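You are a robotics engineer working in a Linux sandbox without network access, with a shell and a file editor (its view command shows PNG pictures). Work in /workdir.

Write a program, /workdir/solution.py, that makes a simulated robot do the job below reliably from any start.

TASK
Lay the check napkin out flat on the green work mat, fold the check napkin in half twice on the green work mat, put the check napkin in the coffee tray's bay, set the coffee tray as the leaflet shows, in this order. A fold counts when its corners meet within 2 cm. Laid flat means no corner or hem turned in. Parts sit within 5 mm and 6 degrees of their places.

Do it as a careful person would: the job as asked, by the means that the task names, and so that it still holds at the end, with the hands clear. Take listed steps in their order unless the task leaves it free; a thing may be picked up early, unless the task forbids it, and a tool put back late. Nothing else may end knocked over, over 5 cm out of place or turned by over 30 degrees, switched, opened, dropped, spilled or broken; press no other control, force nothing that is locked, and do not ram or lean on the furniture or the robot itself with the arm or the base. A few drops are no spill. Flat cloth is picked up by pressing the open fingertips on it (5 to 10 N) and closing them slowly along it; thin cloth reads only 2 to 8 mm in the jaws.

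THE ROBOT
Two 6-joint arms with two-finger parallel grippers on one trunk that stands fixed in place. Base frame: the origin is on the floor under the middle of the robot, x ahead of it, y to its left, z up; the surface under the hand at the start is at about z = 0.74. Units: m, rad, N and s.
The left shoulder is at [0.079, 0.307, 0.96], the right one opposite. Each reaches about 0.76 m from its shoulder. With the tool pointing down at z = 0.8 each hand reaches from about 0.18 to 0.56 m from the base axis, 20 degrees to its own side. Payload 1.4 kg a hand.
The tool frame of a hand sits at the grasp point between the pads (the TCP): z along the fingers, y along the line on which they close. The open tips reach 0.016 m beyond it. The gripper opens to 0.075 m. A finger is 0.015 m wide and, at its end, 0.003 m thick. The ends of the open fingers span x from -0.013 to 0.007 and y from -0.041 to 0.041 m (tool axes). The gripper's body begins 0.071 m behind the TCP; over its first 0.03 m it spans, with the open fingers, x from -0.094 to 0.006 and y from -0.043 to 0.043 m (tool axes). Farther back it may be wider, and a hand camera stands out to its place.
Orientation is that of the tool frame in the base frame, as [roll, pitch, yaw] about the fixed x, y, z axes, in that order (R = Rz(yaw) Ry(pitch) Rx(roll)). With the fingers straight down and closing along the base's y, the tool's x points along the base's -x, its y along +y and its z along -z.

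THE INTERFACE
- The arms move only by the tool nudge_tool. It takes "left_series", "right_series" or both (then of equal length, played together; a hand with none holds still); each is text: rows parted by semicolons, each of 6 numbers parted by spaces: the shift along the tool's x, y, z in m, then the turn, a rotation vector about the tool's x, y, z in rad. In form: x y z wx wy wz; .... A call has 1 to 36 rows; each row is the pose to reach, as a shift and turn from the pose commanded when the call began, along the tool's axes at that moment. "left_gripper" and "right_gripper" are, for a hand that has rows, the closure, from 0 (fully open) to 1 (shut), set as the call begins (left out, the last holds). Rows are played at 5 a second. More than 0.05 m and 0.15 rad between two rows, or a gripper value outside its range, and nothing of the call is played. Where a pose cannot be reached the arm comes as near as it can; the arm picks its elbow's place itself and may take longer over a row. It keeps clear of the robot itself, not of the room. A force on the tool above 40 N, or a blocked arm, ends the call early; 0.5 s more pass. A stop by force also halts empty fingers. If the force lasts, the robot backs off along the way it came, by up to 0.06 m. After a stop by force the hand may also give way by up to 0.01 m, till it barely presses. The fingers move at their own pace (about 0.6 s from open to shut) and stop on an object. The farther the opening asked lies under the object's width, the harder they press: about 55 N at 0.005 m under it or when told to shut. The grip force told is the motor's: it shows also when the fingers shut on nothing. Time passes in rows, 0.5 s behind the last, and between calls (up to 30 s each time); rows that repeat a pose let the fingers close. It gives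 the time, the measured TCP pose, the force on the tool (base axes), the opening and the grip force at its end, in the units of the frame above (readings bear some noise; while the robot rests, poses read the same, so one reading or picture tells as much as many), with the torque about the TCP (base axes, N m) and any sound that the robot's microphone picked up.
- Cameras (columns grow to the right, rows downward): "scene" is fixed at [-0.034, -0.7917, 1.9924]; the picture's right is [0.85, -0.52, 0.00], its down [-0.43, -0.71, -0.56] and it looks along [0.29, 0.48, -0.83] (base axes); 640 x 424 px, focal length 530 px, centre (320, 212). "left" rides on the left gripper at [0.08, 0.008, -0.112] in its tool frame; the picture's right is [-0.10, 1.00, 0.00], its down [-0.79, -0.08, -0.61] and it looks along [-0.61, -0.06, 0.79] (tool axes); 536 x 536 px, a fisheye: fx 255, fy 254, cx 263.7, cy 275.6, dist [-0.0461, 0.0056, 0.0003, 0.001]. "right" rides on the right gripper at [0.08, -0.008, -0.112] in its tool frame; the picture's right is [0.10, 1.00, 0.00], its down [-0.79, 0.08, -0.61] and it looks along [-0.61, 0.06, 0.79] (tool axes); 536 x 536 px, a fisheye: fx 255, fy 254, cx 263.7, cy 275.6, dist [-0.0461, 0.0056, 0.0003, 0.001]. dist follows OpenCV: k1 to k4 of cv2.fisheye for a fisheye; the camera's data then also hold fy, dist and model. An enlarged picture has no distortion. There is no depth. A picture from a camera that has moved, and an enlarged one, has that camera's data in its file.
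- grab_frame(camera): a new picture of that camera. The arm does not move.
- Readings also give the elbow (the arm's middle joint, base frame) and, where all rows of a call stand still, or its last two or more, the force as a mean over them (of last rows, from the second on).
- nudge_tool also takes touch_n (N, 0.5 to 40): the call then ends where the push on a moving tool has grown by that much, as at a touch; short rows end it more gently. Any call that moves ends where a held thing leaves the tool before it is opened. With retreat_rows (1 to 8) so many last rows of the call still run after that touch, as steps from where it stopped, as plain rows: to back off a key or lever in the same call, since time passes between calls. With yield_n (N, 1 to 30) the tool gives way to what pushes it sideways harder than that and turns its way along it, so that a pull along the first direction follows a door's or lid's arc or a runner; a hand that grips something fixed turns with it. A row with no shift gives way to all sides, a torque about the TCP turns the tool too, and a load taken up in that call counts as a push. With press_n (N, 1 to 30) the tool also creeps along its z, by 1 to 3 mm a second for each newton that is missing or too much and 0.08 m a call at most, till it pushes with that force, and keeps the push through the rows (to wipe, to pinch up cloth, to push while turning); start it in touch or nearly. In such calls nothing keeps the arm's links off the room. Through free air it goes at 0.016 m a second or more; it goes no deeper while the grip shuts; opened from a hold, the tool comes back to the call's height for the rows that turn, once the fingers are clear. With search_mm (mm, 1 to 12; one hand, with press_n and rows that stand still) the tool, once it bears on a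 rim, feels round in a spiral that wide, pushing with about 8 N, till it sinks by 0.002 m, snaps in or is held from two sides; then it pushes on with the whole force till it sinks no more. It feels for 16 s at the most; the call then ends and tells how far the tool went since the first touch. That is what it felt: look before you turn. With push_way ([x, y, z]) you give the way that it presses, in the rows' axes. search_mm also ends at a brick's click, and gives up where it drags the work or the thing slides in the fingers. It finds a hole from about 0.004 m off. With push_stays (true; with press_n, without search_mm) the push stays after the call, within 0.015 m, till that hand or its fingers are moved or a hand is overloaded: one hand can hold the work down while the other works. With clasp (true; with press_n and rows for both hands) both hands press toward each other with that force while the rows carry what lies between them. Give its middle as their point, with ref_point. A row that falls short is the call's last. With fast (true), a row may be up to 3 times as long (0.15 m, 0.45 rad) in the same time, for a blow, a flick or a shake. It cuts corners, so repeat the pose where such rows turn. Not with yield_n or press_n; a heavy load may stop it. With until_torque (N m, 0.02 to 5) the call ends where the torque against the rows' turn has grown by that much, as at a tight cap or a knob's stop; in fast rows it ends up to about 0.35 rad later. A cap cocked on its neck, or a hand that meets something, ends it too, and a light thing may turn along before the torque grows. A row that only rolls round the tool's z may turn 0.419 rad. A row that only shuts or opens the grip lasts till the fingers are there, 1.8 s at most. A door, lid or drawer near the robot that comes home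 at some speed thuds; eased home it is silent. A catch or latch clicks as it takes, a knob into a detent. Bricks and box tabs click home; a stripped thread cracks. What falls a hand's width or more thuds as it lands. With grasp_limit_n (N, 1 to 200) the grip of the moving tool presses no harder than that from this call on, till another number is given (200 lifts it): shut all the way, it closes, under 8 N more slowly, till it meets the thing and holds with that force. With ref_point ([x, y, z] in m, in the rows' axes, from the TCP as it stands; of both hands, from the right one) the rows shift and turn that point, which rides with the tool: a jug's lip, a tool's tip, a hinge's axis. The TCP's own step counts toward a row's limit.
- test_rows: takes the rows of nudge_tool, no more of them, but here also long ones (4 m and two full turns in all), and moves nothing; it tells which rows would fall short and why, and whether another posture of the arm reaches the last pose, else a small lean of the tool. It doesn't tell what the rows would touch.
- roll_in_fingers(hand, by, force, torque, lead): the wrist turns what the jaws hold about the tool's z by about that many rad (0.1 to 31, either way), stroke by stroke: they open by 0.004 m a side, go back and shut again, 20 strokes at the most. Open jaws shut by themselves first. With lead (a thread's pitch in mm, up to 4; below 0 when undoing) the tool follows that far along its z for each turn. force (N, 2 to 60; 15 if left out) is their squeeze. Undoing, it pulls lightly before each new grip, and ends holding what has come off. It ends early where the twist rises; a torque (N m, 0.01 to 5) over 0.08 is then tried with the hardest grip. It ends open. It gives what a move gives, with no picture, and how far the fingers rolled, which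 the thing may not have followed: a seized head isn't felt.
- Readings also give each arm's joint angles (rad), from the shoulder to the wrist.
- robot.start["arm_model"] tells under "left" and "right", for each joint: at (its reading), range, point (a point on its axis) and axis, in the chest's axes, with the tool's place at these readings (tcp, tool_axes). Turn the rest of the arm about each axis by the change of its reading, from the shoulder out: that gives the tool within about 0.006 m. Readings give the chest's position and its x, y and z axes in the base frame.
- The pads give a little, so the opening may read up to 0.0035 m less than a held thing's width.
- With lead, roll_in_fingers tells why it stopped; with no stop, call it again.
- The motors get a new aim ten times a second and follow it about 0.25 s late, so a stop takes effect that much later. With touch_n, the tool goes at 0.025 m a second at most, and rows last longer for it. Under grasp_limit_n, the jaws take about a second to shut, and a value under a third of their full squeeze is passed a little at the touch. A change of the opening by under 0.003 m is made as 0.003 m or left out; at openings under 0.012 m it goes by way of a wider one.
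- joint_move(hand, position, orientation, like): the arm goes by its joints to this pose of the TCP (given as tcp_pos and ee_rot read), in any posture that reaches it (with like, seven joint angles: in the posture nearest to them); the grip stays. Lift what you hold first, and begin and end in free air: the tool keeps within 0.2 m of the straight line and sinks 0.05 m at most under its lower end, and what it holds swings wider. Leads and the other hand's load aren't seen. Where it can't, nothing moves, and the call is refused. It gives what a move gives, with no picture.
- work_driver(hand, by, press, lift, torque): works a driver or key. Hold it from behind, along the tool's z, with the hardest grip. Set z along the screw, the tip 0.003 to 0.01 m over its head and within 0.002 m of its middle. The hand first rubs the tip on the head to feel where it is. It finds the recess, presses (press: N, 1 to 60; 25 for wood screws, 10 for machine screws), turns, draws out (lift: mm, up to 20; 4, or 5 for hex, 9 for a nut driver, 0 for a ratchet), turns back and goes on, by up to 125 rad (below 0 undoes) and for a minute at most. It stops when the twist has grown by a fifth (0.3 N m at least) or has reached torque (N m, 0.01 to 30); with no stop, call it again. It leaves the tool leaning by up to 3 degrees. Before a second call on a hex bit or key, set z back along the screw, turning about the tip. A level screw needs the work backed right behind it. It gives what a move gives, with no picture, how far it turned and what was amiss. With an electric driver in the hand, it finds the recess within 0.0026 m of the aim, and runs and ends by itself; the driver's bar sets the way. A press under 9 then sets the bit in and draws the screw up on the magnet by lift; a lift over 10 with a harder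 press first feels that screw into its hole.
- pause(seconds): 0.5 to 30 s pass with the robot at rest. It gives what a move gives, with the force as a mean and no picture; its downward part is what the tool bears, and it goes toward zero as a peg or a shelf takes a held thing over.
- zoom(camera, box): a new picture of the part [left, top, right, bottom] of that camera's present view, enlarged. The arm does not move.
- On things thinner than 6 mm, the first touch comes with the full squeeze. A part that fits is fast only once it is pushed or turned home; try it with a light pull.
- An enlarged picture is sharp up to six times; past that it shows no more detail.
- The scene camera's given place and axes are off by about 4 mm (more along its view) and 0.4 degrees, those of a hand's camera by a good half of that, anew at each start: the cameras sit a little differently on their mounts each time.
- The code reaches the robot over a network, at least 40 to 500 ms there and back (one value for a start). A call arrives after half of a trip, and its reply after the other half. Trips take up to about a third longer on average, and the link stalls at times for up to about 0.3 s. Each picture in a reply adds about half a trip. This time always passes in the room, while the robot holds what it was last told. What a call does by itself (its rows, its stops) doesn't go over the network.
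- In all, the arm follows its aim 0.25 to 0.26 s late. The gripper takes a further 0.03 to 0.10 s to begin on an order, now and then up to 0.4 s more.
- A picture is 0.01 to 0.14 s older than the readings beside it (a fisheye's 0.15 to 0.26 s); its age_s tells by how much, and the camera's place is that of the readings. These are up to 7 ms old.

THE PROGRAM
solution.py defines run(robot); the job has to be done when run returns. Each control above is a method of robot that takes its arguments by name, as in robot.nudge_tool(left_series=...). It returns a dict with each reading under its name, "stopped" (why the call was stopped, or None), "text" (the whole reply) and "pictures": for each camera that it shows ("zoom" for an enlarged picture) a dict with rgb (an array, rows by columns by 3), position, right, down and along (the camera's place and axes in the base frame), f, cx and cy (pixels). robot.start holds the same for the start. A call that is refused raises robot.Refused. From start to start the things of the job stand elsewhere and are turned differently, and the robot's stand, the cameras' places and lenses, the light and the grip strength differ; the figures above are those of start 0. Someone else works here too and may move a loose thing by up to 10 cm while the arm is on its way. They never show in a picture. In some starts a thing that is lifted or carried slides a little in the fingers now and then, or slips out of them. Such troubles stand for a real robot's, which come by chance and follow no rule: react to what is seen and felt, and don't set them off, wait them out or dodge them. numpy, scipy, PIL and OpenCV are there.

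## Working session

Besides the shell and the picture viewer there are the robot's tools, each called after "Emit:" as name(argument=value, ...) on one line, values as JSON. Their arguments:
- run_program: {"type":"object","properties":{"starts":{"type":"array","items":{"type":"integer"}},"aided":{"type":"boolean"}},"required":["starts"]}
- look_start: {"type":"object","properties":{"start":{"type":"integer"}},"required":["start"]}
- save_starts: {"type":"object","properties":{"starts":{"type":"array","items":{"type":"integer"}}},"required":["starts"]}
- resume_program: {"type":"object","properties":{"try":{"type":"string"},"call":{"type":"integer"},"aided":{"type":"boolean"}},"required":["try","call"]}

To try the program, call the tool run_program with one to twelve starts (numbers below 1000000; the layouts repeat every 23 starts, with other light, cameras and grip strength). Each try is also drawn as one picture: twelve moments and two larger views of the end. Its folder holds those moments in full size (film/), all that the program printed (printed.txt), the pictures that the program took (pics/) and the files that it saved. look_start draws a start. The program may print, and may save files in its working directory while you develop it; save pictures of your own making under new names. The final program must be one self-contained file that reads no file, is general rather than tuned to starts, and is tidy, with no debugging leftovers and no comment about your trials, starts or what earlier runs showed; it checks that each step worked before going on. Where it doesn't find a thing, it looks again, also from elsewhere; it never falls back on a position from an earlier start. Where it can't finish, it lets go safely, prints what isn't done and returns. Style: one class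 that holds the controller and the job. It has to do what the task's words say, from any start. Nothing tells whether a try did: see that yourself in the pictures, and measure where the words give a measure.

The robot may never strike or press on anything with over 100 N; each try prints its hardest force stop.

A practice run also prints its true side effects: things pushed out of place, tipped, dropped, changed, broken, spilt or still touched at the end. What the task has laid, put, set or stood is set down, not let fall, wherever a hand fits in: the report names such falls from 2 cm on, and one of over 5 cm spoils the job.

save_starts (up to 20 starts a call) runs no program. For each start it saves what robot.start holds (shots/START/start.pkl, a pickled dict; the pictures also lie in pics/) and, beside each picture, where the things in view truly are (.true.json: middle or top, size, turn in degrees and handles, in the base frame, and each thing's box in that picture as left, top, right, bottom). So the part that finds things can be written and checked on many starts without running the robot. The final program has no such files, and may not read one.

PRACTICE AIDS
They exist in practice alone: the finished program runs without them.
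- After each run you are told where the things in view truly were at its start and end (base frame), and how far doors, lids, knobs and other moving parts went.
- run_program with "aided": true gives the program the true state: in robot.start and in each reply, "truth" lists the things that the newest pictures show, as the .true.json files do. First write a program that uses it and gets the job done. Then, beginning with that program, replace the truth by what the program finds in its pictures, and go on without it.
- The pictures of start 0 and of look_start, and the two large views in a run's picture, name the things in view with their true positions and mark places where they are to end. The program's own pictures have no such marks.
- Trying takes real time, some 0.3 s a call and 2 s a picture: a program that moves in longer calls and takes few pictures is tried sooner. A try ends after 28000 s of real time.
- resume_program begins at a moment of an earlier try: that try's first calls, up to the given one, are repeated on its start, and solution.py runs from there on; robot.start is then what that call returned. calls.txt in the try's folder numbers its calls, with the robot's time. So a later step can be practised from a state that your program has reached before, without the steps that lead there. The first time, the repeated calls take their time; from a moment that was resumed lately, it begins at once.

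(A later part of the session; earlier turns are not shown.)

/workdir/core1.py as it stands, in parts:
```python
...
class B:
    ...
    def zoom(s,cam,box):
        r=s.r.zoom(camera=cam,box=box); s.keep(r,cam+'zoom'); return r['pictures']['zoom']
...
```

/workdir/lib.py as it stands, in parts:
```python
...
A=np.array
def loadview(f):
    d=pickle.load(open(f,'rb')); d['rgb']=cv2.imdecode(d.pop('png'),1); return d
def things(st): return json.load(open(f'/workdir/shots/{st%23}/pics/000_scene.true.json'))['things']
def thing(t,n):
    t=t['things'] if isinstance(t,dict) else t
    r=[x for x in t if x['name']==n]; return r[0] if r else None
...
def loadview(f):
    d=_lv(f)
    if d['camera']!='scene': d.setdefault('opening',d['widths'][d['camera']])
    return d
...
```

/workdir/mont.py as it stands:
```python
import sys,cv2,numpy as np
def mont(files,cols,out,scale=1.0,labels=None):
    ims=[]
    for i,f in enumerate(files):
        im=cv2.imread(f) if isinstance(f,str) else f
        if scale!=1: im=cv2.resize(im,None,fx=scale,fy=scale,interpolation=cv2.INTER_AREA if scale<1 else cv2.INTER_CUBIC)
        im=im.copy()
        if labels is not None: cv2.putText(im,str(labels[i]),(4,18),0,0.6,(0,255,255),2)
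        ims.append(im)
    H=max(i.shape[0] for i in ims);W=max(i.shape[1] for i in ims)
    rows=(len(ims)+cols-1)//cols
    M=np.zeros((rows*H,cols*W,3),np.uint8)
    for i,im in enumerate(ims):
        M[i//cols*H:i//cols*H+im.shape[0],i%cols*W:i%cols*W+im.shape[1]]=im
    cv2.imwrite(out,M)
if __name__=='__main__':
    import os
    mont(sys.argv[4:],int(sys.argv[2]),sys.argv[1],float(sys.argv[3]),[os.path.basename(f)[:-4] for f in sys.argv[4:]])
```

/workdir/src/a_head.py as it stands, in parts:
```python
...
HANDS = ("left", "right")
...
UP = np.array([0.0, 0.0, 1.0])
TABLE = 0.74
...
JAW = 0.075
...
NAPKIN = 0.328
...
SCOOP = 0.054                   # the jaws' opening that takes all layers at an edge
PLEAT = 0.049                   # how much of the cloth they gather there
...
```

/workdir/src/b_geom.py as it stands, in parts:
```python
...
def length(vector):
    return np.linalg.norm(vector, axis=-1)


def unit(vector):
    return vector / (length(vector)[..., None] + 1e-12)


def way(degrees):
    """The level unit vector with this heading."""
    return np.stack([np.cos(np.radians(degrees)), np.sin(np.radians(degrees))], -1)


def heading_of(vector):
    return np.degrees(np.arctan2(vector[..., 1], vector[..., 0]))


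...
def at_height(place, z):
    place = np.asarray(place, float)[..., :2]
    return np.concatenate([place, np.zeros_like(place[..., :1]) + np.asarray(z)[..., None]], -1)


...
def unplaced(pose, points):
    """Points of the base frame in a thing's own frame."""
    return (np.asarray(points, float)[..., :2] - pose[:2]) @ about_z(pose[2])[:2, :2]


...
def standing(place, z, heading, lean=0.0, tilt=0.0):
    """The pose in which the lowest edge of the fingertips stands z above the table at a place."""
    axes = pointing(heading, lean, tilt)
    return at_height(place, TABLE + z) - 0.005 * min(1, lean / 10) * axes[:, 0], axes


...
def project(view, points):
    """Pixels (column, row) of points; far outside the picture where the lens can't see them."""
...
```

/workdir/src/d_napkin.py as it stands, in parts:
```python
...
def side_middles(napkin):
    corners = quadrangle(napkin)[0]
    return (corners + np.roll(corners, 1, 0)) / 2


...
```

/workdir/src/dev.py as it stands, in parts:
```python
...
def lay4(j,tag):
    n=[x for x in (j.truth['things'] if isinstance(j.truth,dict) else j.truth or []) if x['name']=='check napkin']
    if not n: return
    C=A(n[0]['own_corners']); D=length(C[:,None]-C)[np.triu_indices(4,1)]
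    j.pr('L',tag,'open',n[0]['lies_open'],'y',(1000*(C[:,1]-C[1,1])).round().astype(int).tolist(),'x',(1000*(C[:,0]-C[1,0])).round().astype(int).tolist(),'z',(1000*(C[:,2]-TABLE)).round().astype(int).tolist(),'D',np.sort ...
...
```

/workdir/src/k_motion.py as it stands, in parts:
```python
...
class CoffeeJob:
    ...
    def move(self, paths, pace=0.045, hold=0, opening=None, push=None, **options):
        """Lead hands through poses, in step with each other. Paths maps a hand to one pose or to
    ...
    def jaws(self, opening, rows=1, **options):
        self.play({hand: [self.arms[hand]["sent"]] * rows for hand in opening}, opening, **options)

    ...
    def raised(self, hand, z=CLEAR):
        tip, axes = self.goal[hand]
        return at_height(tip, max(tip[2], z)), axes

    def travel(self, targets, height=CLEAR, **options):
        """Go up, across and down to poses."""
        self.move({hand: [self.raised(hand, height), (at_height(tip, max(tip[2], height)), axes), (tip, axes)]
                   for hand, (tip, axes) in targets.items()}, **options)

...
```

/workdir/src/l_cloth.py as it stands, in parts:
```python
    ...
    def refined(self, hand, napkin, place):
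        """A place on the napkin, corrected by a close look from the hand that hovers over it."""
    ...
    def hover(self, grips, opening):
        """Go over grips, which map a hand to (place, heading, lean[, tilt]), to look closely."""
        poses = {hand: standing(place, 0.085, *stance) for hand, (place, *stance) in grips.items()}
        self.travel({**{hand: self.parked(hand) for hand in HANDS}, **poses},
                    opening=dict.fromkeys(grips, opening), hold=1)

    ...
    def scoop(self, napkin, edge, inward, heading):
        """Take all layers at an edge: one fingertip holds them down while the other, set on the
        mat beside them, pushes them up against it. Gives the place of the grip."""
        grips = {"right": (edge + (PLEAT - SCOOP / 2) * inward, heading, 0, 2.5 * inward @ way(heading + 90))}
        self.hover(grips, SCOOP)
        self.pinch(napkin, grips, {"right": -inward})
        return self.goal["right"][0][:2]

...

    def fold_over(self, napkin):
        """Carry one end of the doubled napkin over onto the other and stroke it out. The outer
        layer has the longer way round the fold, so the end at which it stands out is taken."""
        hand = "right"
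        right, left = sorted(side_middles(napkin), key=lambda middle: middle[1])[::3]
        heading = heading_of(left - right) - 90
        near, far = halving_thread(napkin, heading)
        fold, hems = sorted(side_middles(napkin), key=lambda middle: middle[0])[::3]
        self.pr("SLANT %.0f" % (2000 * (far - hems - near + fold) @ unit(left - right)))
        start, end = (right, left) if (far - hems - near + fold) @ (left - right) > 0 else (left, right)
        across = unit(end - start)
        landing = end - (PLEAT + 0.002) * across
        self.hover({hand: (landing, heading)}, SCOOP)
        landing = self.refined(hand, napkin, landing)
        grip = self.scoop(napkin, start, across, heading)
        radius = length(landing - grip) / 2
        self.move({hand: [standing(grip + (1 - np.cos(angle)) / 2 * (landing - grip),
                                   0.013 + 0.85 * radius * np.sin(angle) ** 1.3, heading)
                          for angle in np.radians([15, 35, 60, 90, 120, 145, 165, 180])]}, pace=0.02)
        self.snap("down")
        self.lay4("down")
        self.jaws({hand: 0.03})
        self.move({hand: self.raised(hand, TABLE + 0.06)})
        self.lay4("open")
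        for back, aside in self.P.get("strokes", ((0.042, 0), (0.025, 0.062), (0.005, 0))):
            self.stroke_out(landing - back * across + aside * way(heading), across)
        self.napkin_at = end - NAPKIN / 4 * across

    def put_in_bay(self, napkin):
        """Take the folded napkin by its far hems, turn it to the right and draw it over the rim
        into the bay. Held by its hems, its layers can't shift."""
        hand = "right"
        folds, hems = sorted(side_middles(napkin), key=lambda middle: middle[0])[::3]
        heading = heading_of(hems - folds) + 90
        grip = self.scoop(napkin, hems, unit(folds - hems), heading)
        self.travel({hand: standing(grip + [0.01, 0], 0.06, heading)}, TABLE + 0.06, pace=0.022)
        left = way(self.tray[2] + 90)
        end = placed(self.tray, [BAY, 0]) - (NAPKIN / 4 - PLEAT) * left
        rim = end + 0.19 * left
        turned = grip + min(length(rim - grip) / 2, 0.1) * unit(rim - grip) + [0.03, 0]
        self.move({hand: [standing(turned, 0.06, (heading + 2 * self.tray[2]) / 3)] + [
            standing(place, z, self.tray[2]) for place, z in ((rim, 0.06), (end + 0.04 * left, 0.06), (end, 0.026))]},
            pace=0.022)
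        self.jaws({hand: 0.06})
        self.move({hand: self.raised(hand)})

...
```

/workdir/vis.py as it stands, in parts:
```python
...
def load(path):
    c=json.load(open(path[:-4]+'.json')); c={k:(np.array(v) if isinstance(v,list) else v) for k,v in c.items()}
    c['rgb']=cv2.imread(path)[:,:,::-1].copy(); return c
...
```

View /workdir/v/a.png

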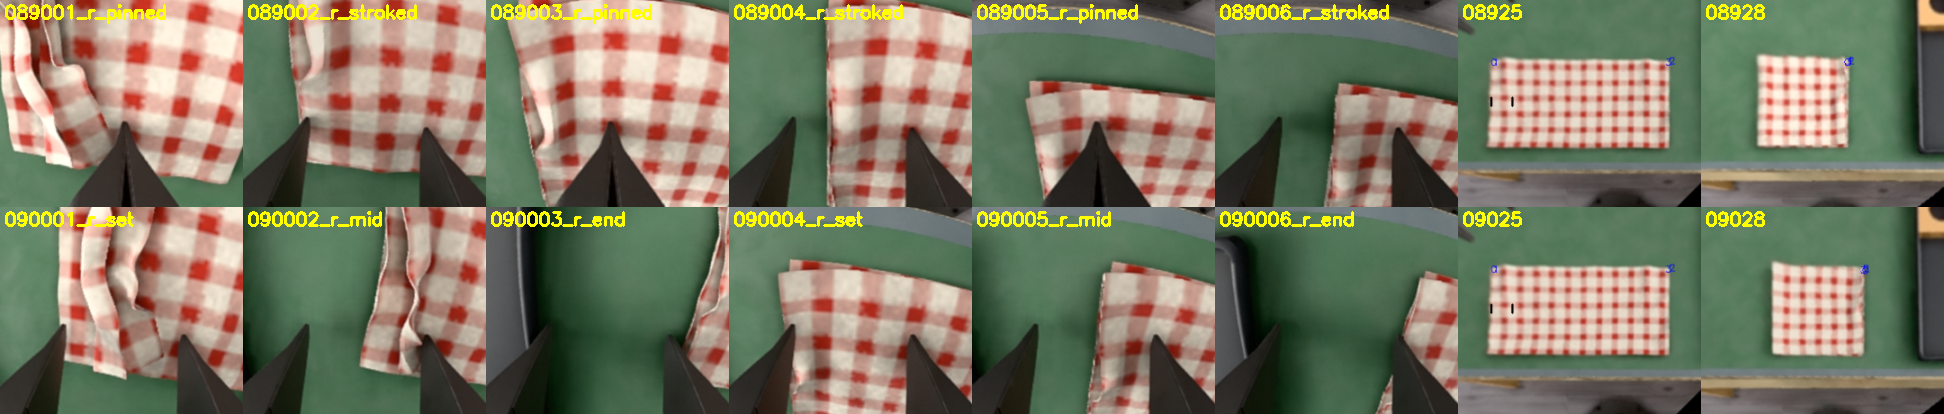

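```bash
cd /workdir
python3 - <<'E'
import re
s=open('src/l_cloth.py').read()
a=s.index('    def fold_over(self'); b=s.index('    def put_in_bay(self')
s=s[:a]+'''    def fold_over(self, napkin):
        """Carry the left end of the doubled napkin over onto the right one, turning the hand with
        it. The grip leaves the hem curled back, so that is smoothed out."""
        hand = "right"
        end, start = sorted(side_middles(napkin), key=lambda middle: middle[1])[::3]
        across, heading = unit(end - start), heading_of(start - end) - 90
        landing = end - (PLEAT + 0.002) * across
        self.hover({hand: (landing, heading)}, SCOOP)
        landing = self.refined(hand, napkin, landing)
        grip = self.scoop(napkin, start, across, heading)
        radius = length(landing - grip) / 2
        self.move({hand: [standing(grip + (1 - np.cos(np.radians(angle))) / 2 * (landing - grip),
                                   0.013 + 0.85 * radius * np.sin(np.radians(angle)) ** 1.3, heading,
                                   tilt=np.interp(angle, [60, 160], [0, 55]))
                          for angle in (15, 35, 60, 90, 120, 145, 165, 180)]}, pace=0.02)
        self.jaws({hand: 0.016})
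        tip, axes = self.goal[hand]
        self.move({hand: (tip - 0.07 * axes[:, 2] + 0.02 * UP, axes)}, pace=0.02)
        self.lay4("out")
        for aside in (0.055, 0, -0.055):
            self.smooth(landing + PLEAT * across + aside * way(heading), heading)
        self.napkin_at = end - NAPKIN / 4 * across

    def smooth(self, hem, heading):
        """Hold the napkin down near its fold with the left hand, and wipe its top half out to the
        right, past a place on its hem, with one fingertip of the right hand."""
        def pin(z):
            return standing(hem + 0.145 * way(heading + 90), z, heading, tilt=-45)

        def wipe(short, z):
            return standing(hem + (short - JAW / 2) * way(heading + 90), z, heading, tilt=-6)

        self.travel({"left": pin(0.03), "right": wipe(0.095, 0.05)}, TABLE + 0.06, opening={"left": 0, "right": JAW})
        self.move({"left": pin(0.003)}, pace=0.015, push={"left": -9 * UP})
        self.move({"right": [wipe(0.095, 0.024), wipe(0.095, 0.002), wipe(-0.012, 0.002)]}, pace=0.013)
        self.move({hand: self.raised(hand, TABLE + 0.06) for hand in HANDS})
        self.lay4("smoothed")

'''+s[b:]
open('src/l_cloth.py','w').write(s)
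E
python3 - <<'E'
from lib import *
ims=[];names=[]
for d in sorted(glob.glob('runs/082_start*'))+sorted(glob.glob('runs/065_start1*'))[:1]:
    for f in sorted(glob.glob(d+'/view*.pkl')):
        v=loadview(f)
        if v['by']=='survey' and v['camera']=='left': last=v
    t=thing(last['truth'],'crockery tray'); p=project(last,A(t['centre'])).astype(int)
    x0,y0=np.clip(p-[110,120],0,536-240)
    ims.append(cv2.resize(last['rgb'][y0:y0+220,x0:x0+220,::-1],None,fx=2.5,fy=2.5,interpolation=cv2.INTER_CUBIC)); names.append(d[5:])
mont(ims,3,'v/a.png',1,names)
print(json.dumps([x for x in things(0) if x['name'] not in('check napkin','green work mat')])[:3500])
E
```

```text
[{"name": "coffee tray's bay", "top": [0.476, -0.371, 0.746], "size": [0.234, 0.224], "yaw": -75.0}, {"name": "coffee tray", "centre": [0.567, -0.346, 0.75], "size": [0.25, 0.43, 0.02], "yaw": -75.0, "tilt": 0, "foot_top_z": [0.74, 0.76], "box": [339, 182, 509, 340]}, {"name": "blue coffee beaker", "centre": [0.34, 0.325, 0.771], "size": [0.054, 0.051, 0.052], "yaw": -94.0, "tilt": 0, "foot_top_z": [0.745, 0.797], "box": [227, 113, 245, 136]}, {"name": "blue coffee beaker", "centre": [0.419, 0.234, 0.771], "size": [0.054, 0.051, 0.052], "yaw": -94.0, "tilt": 0, "foot_top_z": [0.745, 0.797], "box": [263, 121, 281, 144]}, {"name": "cream pourer", "centre": [0.504, 0.229, 0.778], "size": [0.042, 0.042, 0.066], "yaw": -94.0, "tilt": 0, "foot_top_z": [0.745, 0.811], "box": [290, 110, 304, 134]}, {"name": "small tumbler", "centre": [0.51, 0.313, 0.782], "size": [0.047, 0.045, 0.075], "yaw": -94.0, "tilt": 0, "foot_top_z": [0.745, 0.82], "box": [277, 90, 293, 116]}, {"name": "small tumbler", "centre": [0.589, 0.223, 0.782], "size": [0.047, 0.045, 0.075], "yaw": -94.0, "tilt": 0, "foot_top_z": [0.745, 0.82],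 "box": [314, 98, 329, 123]}, {"name": "yellow sugar pot", "centre": [0.425, 0.319, 0.77], "size": [0.054, 0.054, 0.05], "yaw": -94.0, "tilt": 0, "foot_top_z": [0.745, 0.795], "box": [252, 104, 270, 127]}, {"name": "sugar pot lid", "centre": [0.335, 0.24, 0.759], "size": [0.054, 0.054, 0.028], "yaw": -94.0, "tilt": 0, "foot_top_z": [0.745, 0.773], "box": [239, 140, 257, 154]}, {"name": "crockery tray", "centre": [0.465, 0.274, 0.746], "size": [0.19, 0.36, 0.012], "yaw": -94.0, "tilt": 0, "foot_top_z": [0.74, 0.752], "box": [217, 88, 337, 166]}]
```

View /workdir/v/a.png

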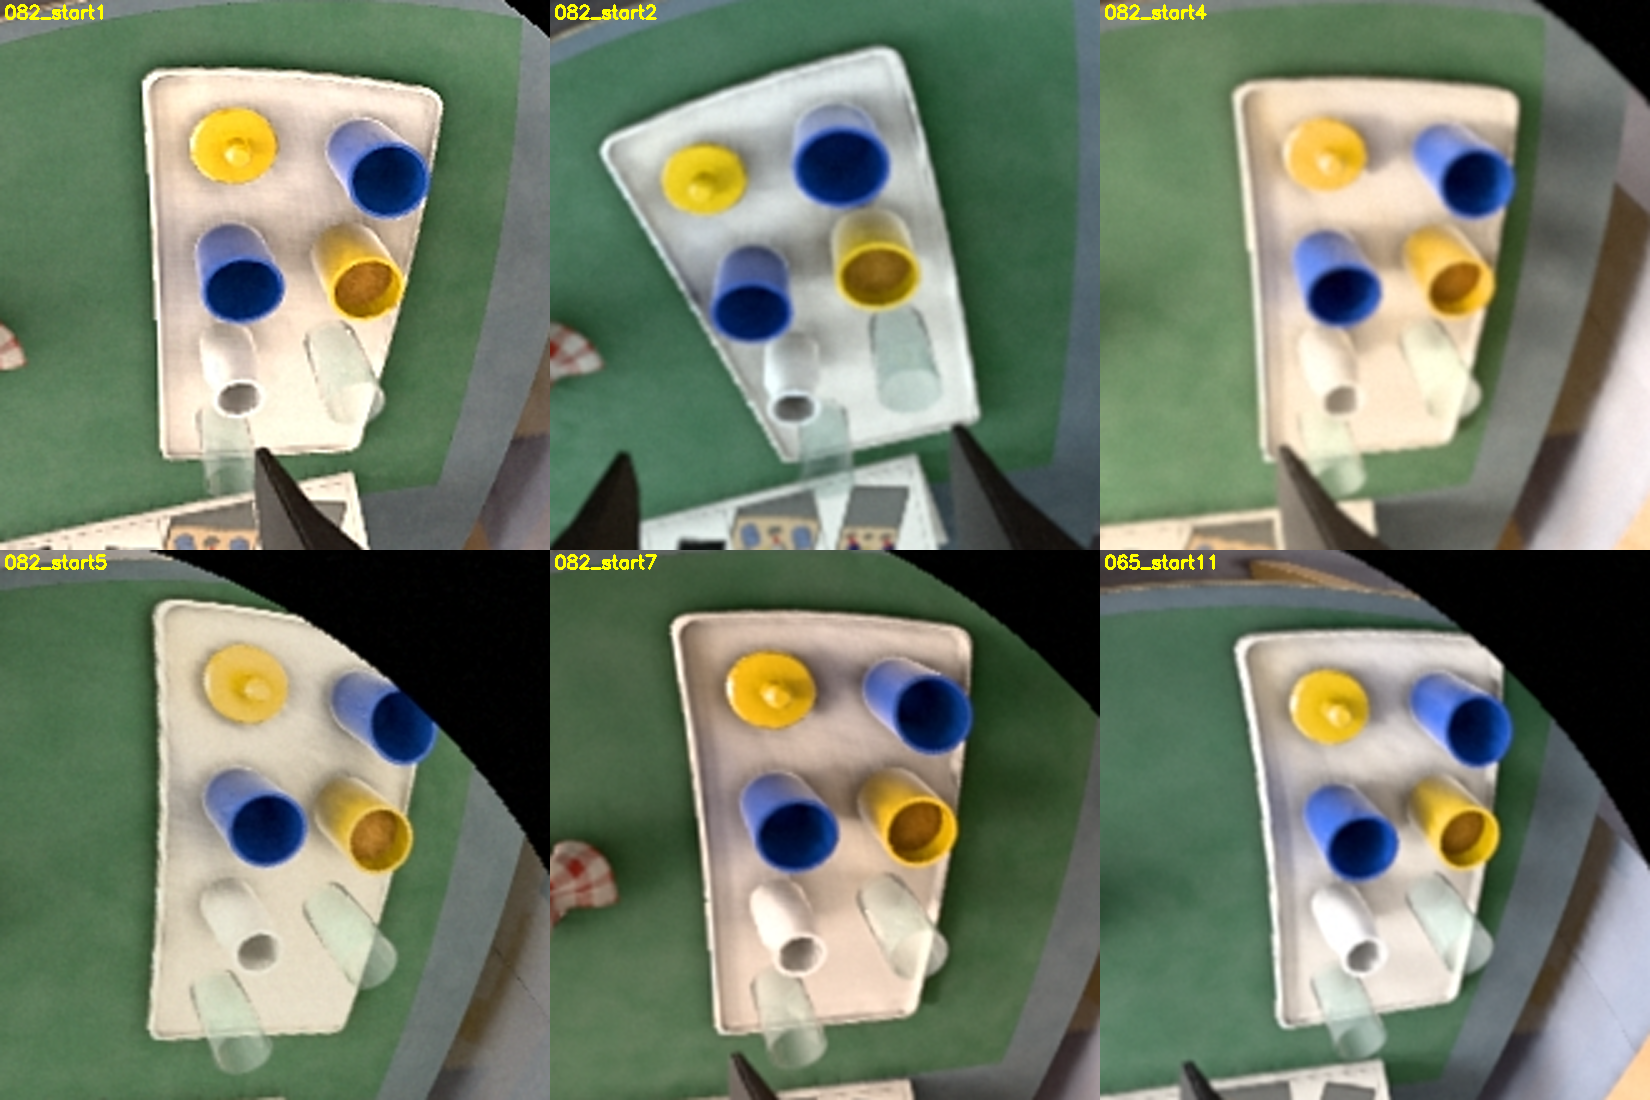

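```bash
cd /workdir; ls v | head -50; ls runs/00[1-3]*/pics | head -40; python3 - <<'E'
from lib import *
for st in range(23):
    t=things(st); c=thing(t,'crockery tray'); k=thing(t,'coffee tray'); m=thing(t,'green work mat')
    P=A([*c['centre'][:2],c['yaw']+90])
    print(st,'mat %.3f'%(m['top'][0]-.255) if m else None,'crock',P.round(3),'tray',k['centre'][:2],k['yaw']+90,[ (x['name'].split()[-1][:3],)+tuple((1000*unplaced(P,x['centre'])).round().astype(int).tolist()) for x in t if x['name'].split()[-1] in('beaker','pourer','tumbler','pot','lid')] if st<4 else '')
E
```

```text
a.png
b.png
c.png
s0.png
s12.png
s18.png
s6.png
000_left.json
000_left.png
000_right.json
000_right.png
000_scene.json
000_scene.png
001_zoom.json
001_zoom.png
002_zoom.json
002_zoom.png
003_zoom.json
003_zoom.png
0 None crock [ 0.465  0.274 -4.   ] tray [0.567, -0.346] 15.0 [('bea', -128, 42), ('bea', -43, -43), ('pou', 42, -42), ('tum', 42, 42), ('tum', 127, -42), ('pot', -43, 42), ('lid', -127, -43)]
1 mat 0.265 crock [ 0.492  0.367 -7.   ] tray [0.517, -0.315] -11.0 [('bea', -127, 44), ('bea', -43, -42), ('pou', 42, -42), ('tum', 43, 43), ('tum', 127, -43), ('pot', -42, 43), ('lid', -128, -41)]
2 mat 0.265 crock [0.499 0.256 5.   ] tray [0.539, -0.333] 5.0 [('bea', -128, 43), ('bea', -43, -42), ('pou', 43, -42), ('tum', 43, 42), ('tum', 127, -42), ('pot', -42, 43), ('lid', -128, -42)]
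3 mat 0.215 crock [ 0.423  0.388 12.   ] tray [0.441, -0.147] -4.0 [('bea', -127, 41), ('bea', -42, -43), ('pou', 43, -42), ('tum', 43, 43), ('tum', 128, -42), ('pot', -42, 42), ('lid', -127, -44)]
4 mat 0.265 crock [ 0.498  0.42  -3.   ] tray [0.556, -0.213] -2.0 
5 None crock [ 0.413  0.483 -4.   ] tray [0.515, -0.117] 10.0 
6 mat 0.265 crock [0.496 0.237 8.   ] tray [0.57, -0.395] -14.0 
7 None crock [ 0.438  0.421 -2.   ] tray [0.555, -0.053] 2.0 
8 None crock [0.462 0.387 8.   ] tray [0.619, -0.186] 4.0 
9 None crock [ 0.484  0.383 -9.   ] tray [0.537, -0.196] -16.0 
10 mat 0.315 crock [ 0.536  0.416 -5.   ] tray [0.552, -0.266] 6.0 
11 None crock [0.455 0.506 5.   ] tray [0.539, -0.217] 4.0 
12 mat 0.165 crock [0.389 0.379 1.   ] tray [0.415, -0.196] 1.0 
13 None crock [ 0.469  0.402 13.   ] tray [0.595, -0.18] 15.0 
14 None crock [ 0.515  0.408 -2.   ] tray [0.607, -0.253] 3.0 
15 mat 0.265 crock [0.466 0.401 0.   ] tray [0.627, -0.158] -1.0 
16 None crock [ 0.486  0.447 -8.   ] tray [0.554, -0.137] -1.0 
17 mat 0.265 crock [0.452 0.275 4.   ] tray [0.614, -0.212] 1.0 
18 None crock [0.506 0.35  2.   ] tray [0.573, -0.318] 0.0 
19 None crock [0.471 0.375 4.   ] tray [0.544, -0.313] 3.0 
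20 None crock [0.464 0.305 3.   ] tray [0.536, -0.321] 2.0 
21 None crock [0.476 0.466 3.   ] tray [0.508, -0.097] -1.0 
22 None crock [0.484 0.385 3.   ] tray [0.534, -0.285] -11.0 
```

View /workdir/start0/pics/000_scene.png

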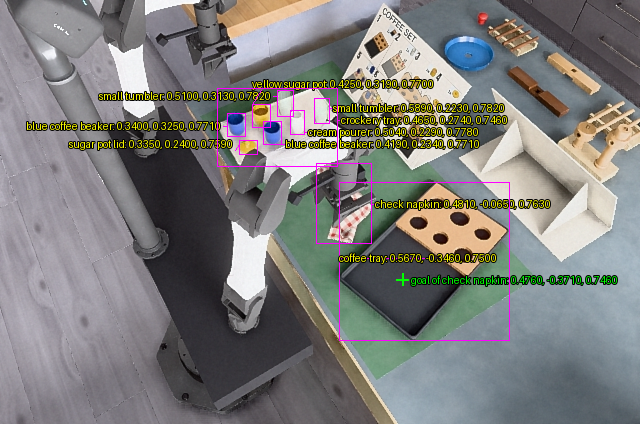

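```bash
cd /workdir; ls runs/00[1-4]*/pics/*zoom.png; python3 - <<'E'
import cv2,glob
from mont import mont
fs=sorted(glob.glob('runs/00[1-4]*/pics/*zoom.png'))[:3]
mont([cv2.resize(cv2.imread(f),(640,560)) for f in fs],3,'v/a.png',1,fs)
E
```

```text
runs/003_start3/pics/001_zoom.png
runs/003_start3/pics/002_zoom.png
runs/003_start3/pics/003_zoom.png
runs/004_start6/pics/001_zoom.png
runs/004_start6/pics/002_zoom.png
runs/004_start6/pics/003_zoom.png
runs/004_start6/pics/004_zoom.png
runs/004_start6/pics/005_zoom.png
```

View /workdir/v/a.png

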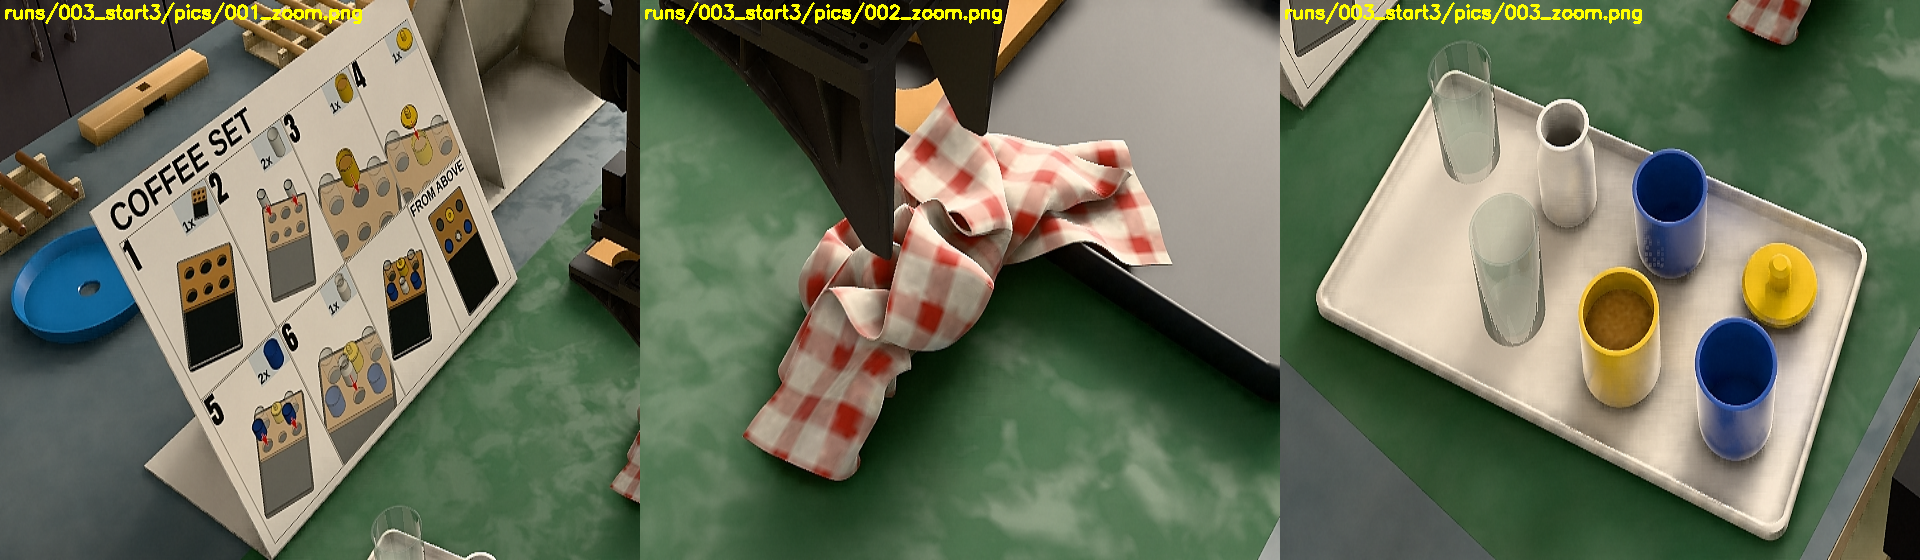

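```bash
cd /workdir; cat runs/003_start3/pics/003_zoom.json; echo; cat runs/004_start6/pics/00[1-5]_zoom.json | cut -c1-400; python3 - <<'E'
import cv2,glob
from mont import mont
fs=sorted(glob.glob('runs/004*/pics/*zoom.png'))
print([cv2.imread(f).shape for f in fs])
mont([cv2.resize(cv2.imread(f),(480,420)) for f in fs],3,'v/a.png',1,fs)
E
```

```text
{"position": [0.0234, 0.8088, 1.5309], "right": [-0.8236, -0.5671, 0.0], "down": [-0.3756, 0.5454, -0.7493], "along": [0.425, -0.6171, -0.6622], "f": 1307.8, "cx": 437.8, "cy": -66.0, "age_s": 0.088}
{"position": [0.2044, 0.1122, 1.9134], "right": [-0.4412, -0.8974, 0.0], "down": [-0.8602, 0.4229, -0.2849], "along": [0.2557, -0.1257, -0.9586], "f": 2287.6, "cx": 1097.3, "cy": 716.1, "age_s": 0.087}{"position": [0.2044, 0.1122, 1.9134], "right": [-0.4412, -0.8974, 0.0], "down": [-0.8602, 0.4229, -0.2849], "along": [0.2557, -0.1257, -0.9586], "f": 2287.6, "cx": 696.9, "cy": 857.4, "age_s": 0.057
[(424, 640, 3), (424, 640, 3), (424, 640, 3), (424, 640, 3), (424, 640, 3)]
```

View /workdir/v/a.png

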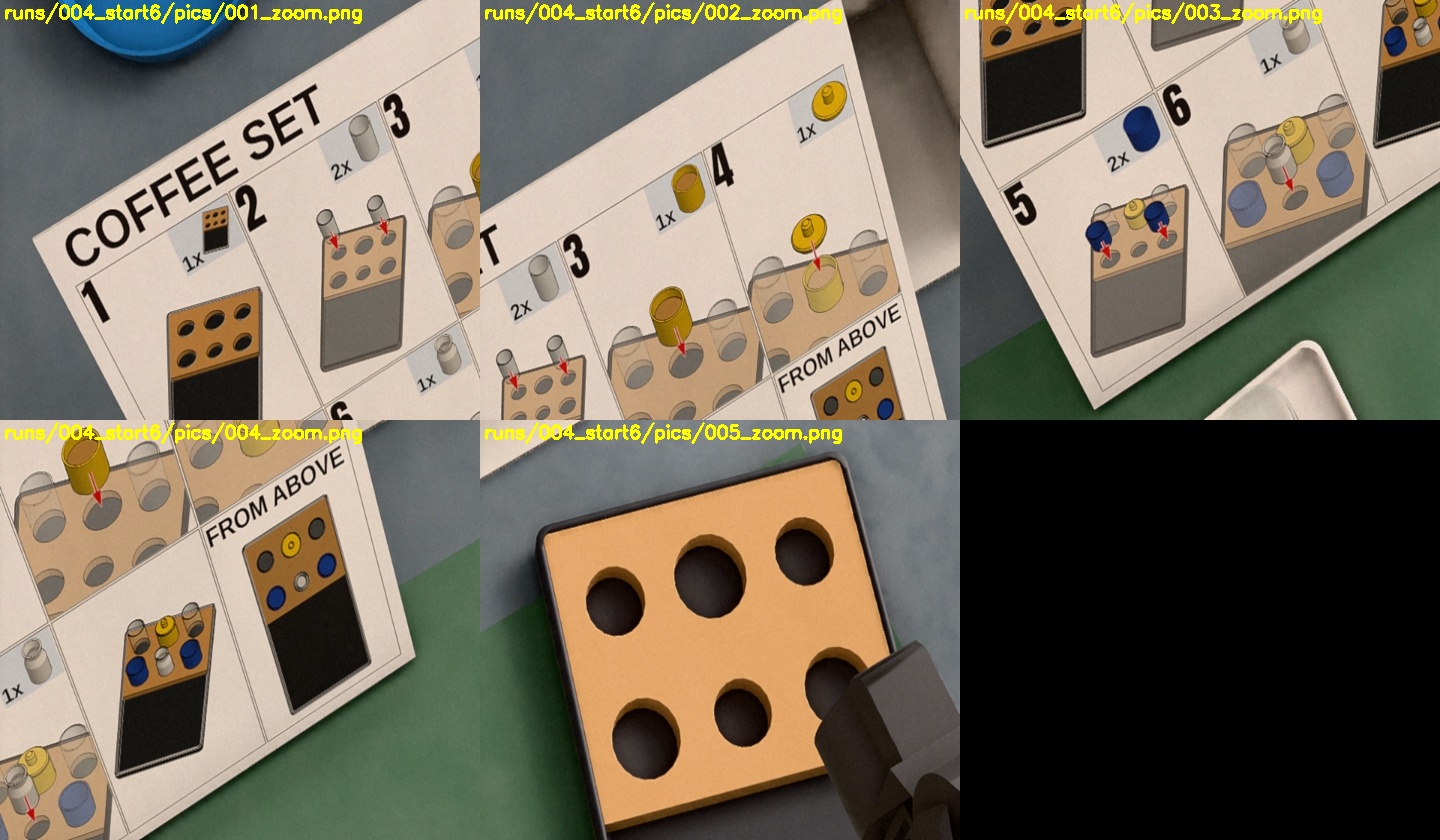

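```bash
cd /workdir; cat > t41.py <<'E'
from lib import *
d=json.load(open('runs/003_start3/pics/003_zoom.json')); v={**d,'position':A(d['position']),'axes':A([d[k] for k in('right','down','along')])}
v['rgb']=cv2.imread('runs/003_start3/pics/003_zoom.png')[...,::-1]
prof={'beaker':[(0,.022),(.004,.0245),(.052,.0255)],'pot':[(0,.024),(.004,.027),(.05,.027)],'tumbler':[(0,.02),(.004,.0215),(.075,.0225)],
 'pourer':[(0,.018),(.004,.021),(.04,.021),(.054,.015),(.066,.017)],'lid':[(0,.022),(.006,.027),(.011,.027),(.011,.007),(.028,.007)]}
K=5; ims=[]
for t in things(3):
    k=t['name'].split()[-1]
    if k not in prof: continue
    c=A(t['centre'][:2])+A(eval(sys.argv[1]) if len(sys.argv)>1 else [0,0]); p0=project(v,at_height(c,.745+prof[k][-1][0]/2)).astype(int)-[45,62]
    im=cv2.resize(np.ascontiguousarray(v['rgb'][p0[1]:p0[1]+124,p0[0]:p0[0]+90,::-1]),None,fx=K,fy=K,interpolation=cv2.INTER_CUBIC)
    for z,r in prof[k]:
        for p in (project(v,at_height(c+r*way(np.arange(0,360,10)),.745+z))-p0+.5)*K: cv2.circle(im,tuple(int(x) for x in p),1,(0,0,255),-1)
    ims.append(im)
mont(ims[1:],4,'v/a.png',1,['']*7)
E
sed -i '1a import sys' t41.py; python3 t41.py
```

```text
(no output)
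```

View /workdir/v/a.png

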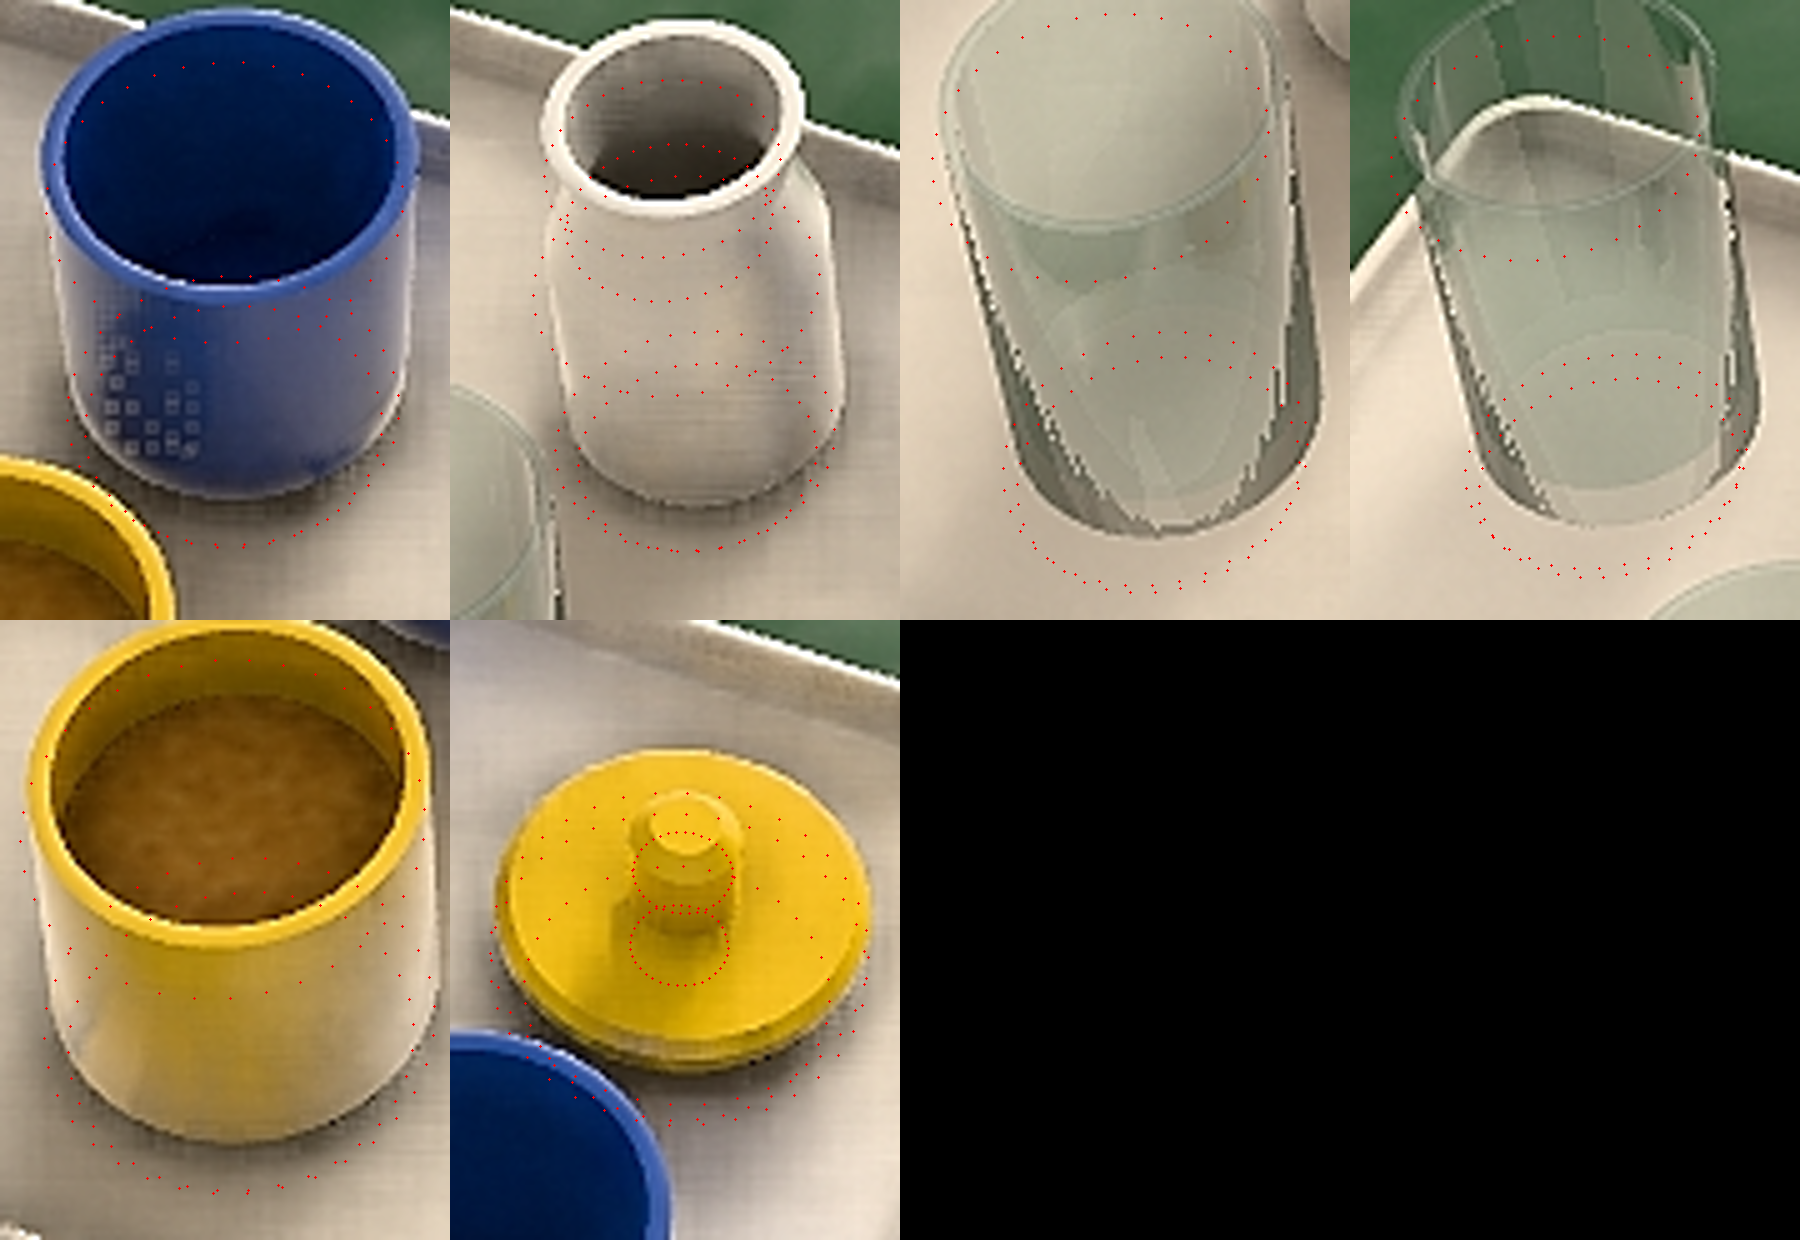

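```bash
cd /workdir; sed -i "s/^v\['rgb'\]=/v['cx']+=1.6; v['cy']-=9.8; v['rgb']=/" t41.py; python3 - <<'E'
s=open('/workdir/t41.py').read()
a=s.index('prof='); b=s.index('K=5')
s=s[:a]+"""prof={'beaker':[(0,.0235),(.003,.025),(.052,.025),(.052,.022)],'pot':[(0,.025),(.003,.027),(.05,.027),(.05,.024),(.036,.024)],'tumbler':[(0,.021),(.003,.022),(.075,.0225)],
 'pourer':[(0,.019),(.003,.021),(.042,.021),(.056,.014),(.066,.017),(.066,.014)],'lid':[(0,.0225),(.006,.027),(.012,.025),(.012,.0055),(.024,.0075),(.028,.0045)]}
"""+s[b:]
open('/workdir/t41.py','w').write(s)
E
python3 t41.py
```

```text
(no output)
```

View /workdir/v/a.png

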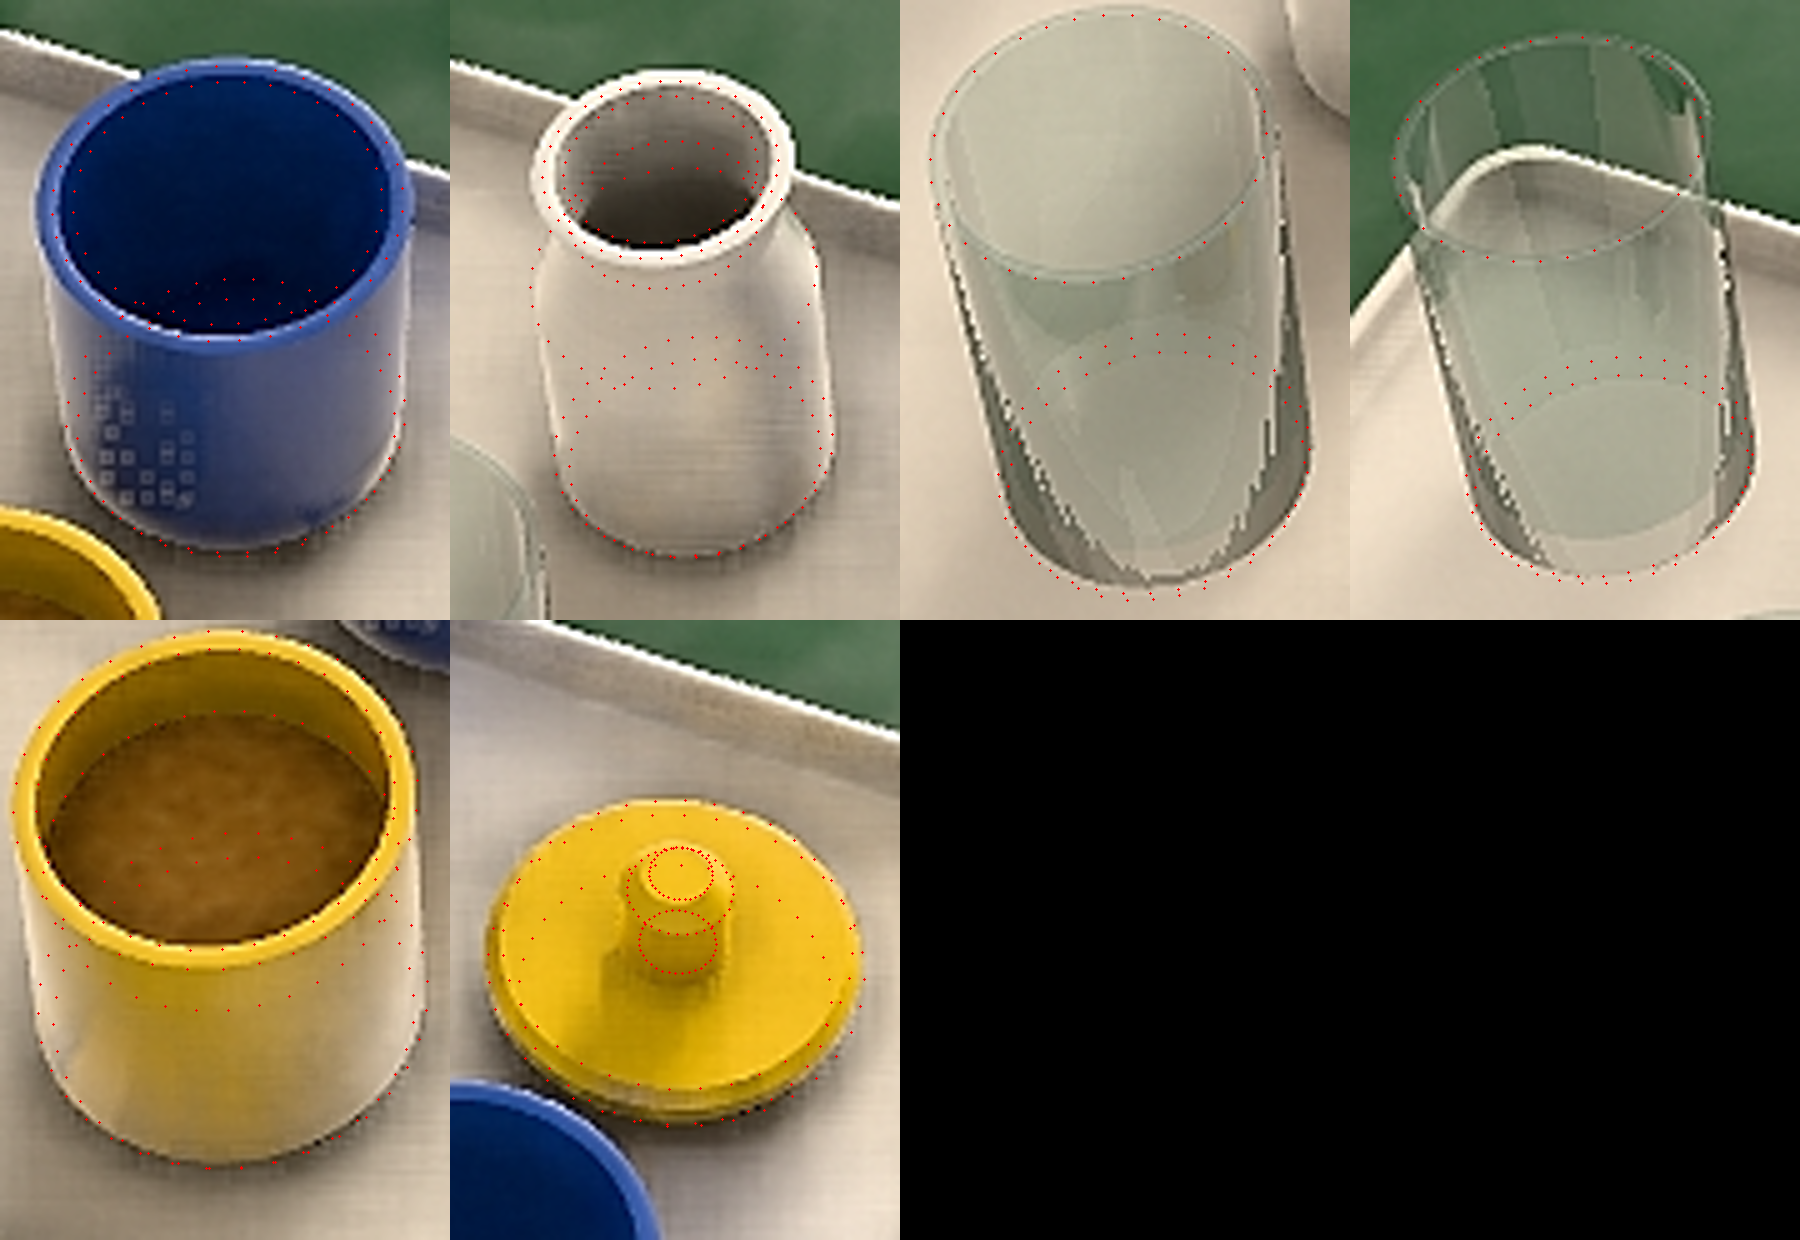

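```bash
cd /workdir; cat > t42.py <<'E'
from lib import *
out=[]
for d in sorted(glob.glob('runs/*')):
    fs=sorted(glob.glob(d+'/view*.pkl'))
    for f in fs[:12]:
        try: v=pickle.load(open(f,'rb'))
        except Exception: continue
        if v.get('by')=='survey' and v['camera']=='left' and v.get('truth') and 'hand' in v:
            t=thing(v['truth'],'crockery tray')
            if t and length(v['hand'][0][:2]-t['centre'][:2])<.27 and v['hand'][0][1]>.2: out.append(f)
print(len(out),[f[5:-4] for f in out]); json.dump(out,open('crockviews.json','w'))
E
python3 t42.py
```

```text
28 ['008_start3/view007', '009_start0/view006', '009_start14/view006', '009_start19/view006', '009_start5/view006', '016_start0/view006', '016_start12/view006', '016_start12/view007', '016_start14/view006', '016_start19/view006', '019_start0/view006', '019_start14/view006', '019_start3/view006', '019_start6/view006', '056_start3/view006', '064_start0/view006', '064_start14/view006', '064_start17/view006', '064_start6/view006', '065_start0/view006', '065_start17/view006', '065_start3/view006', '065_start6/view006', '082_start1/view006', '082_start2/view006', '082_start4/view006', '082_start5/view006', '082_start7/view006']
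```

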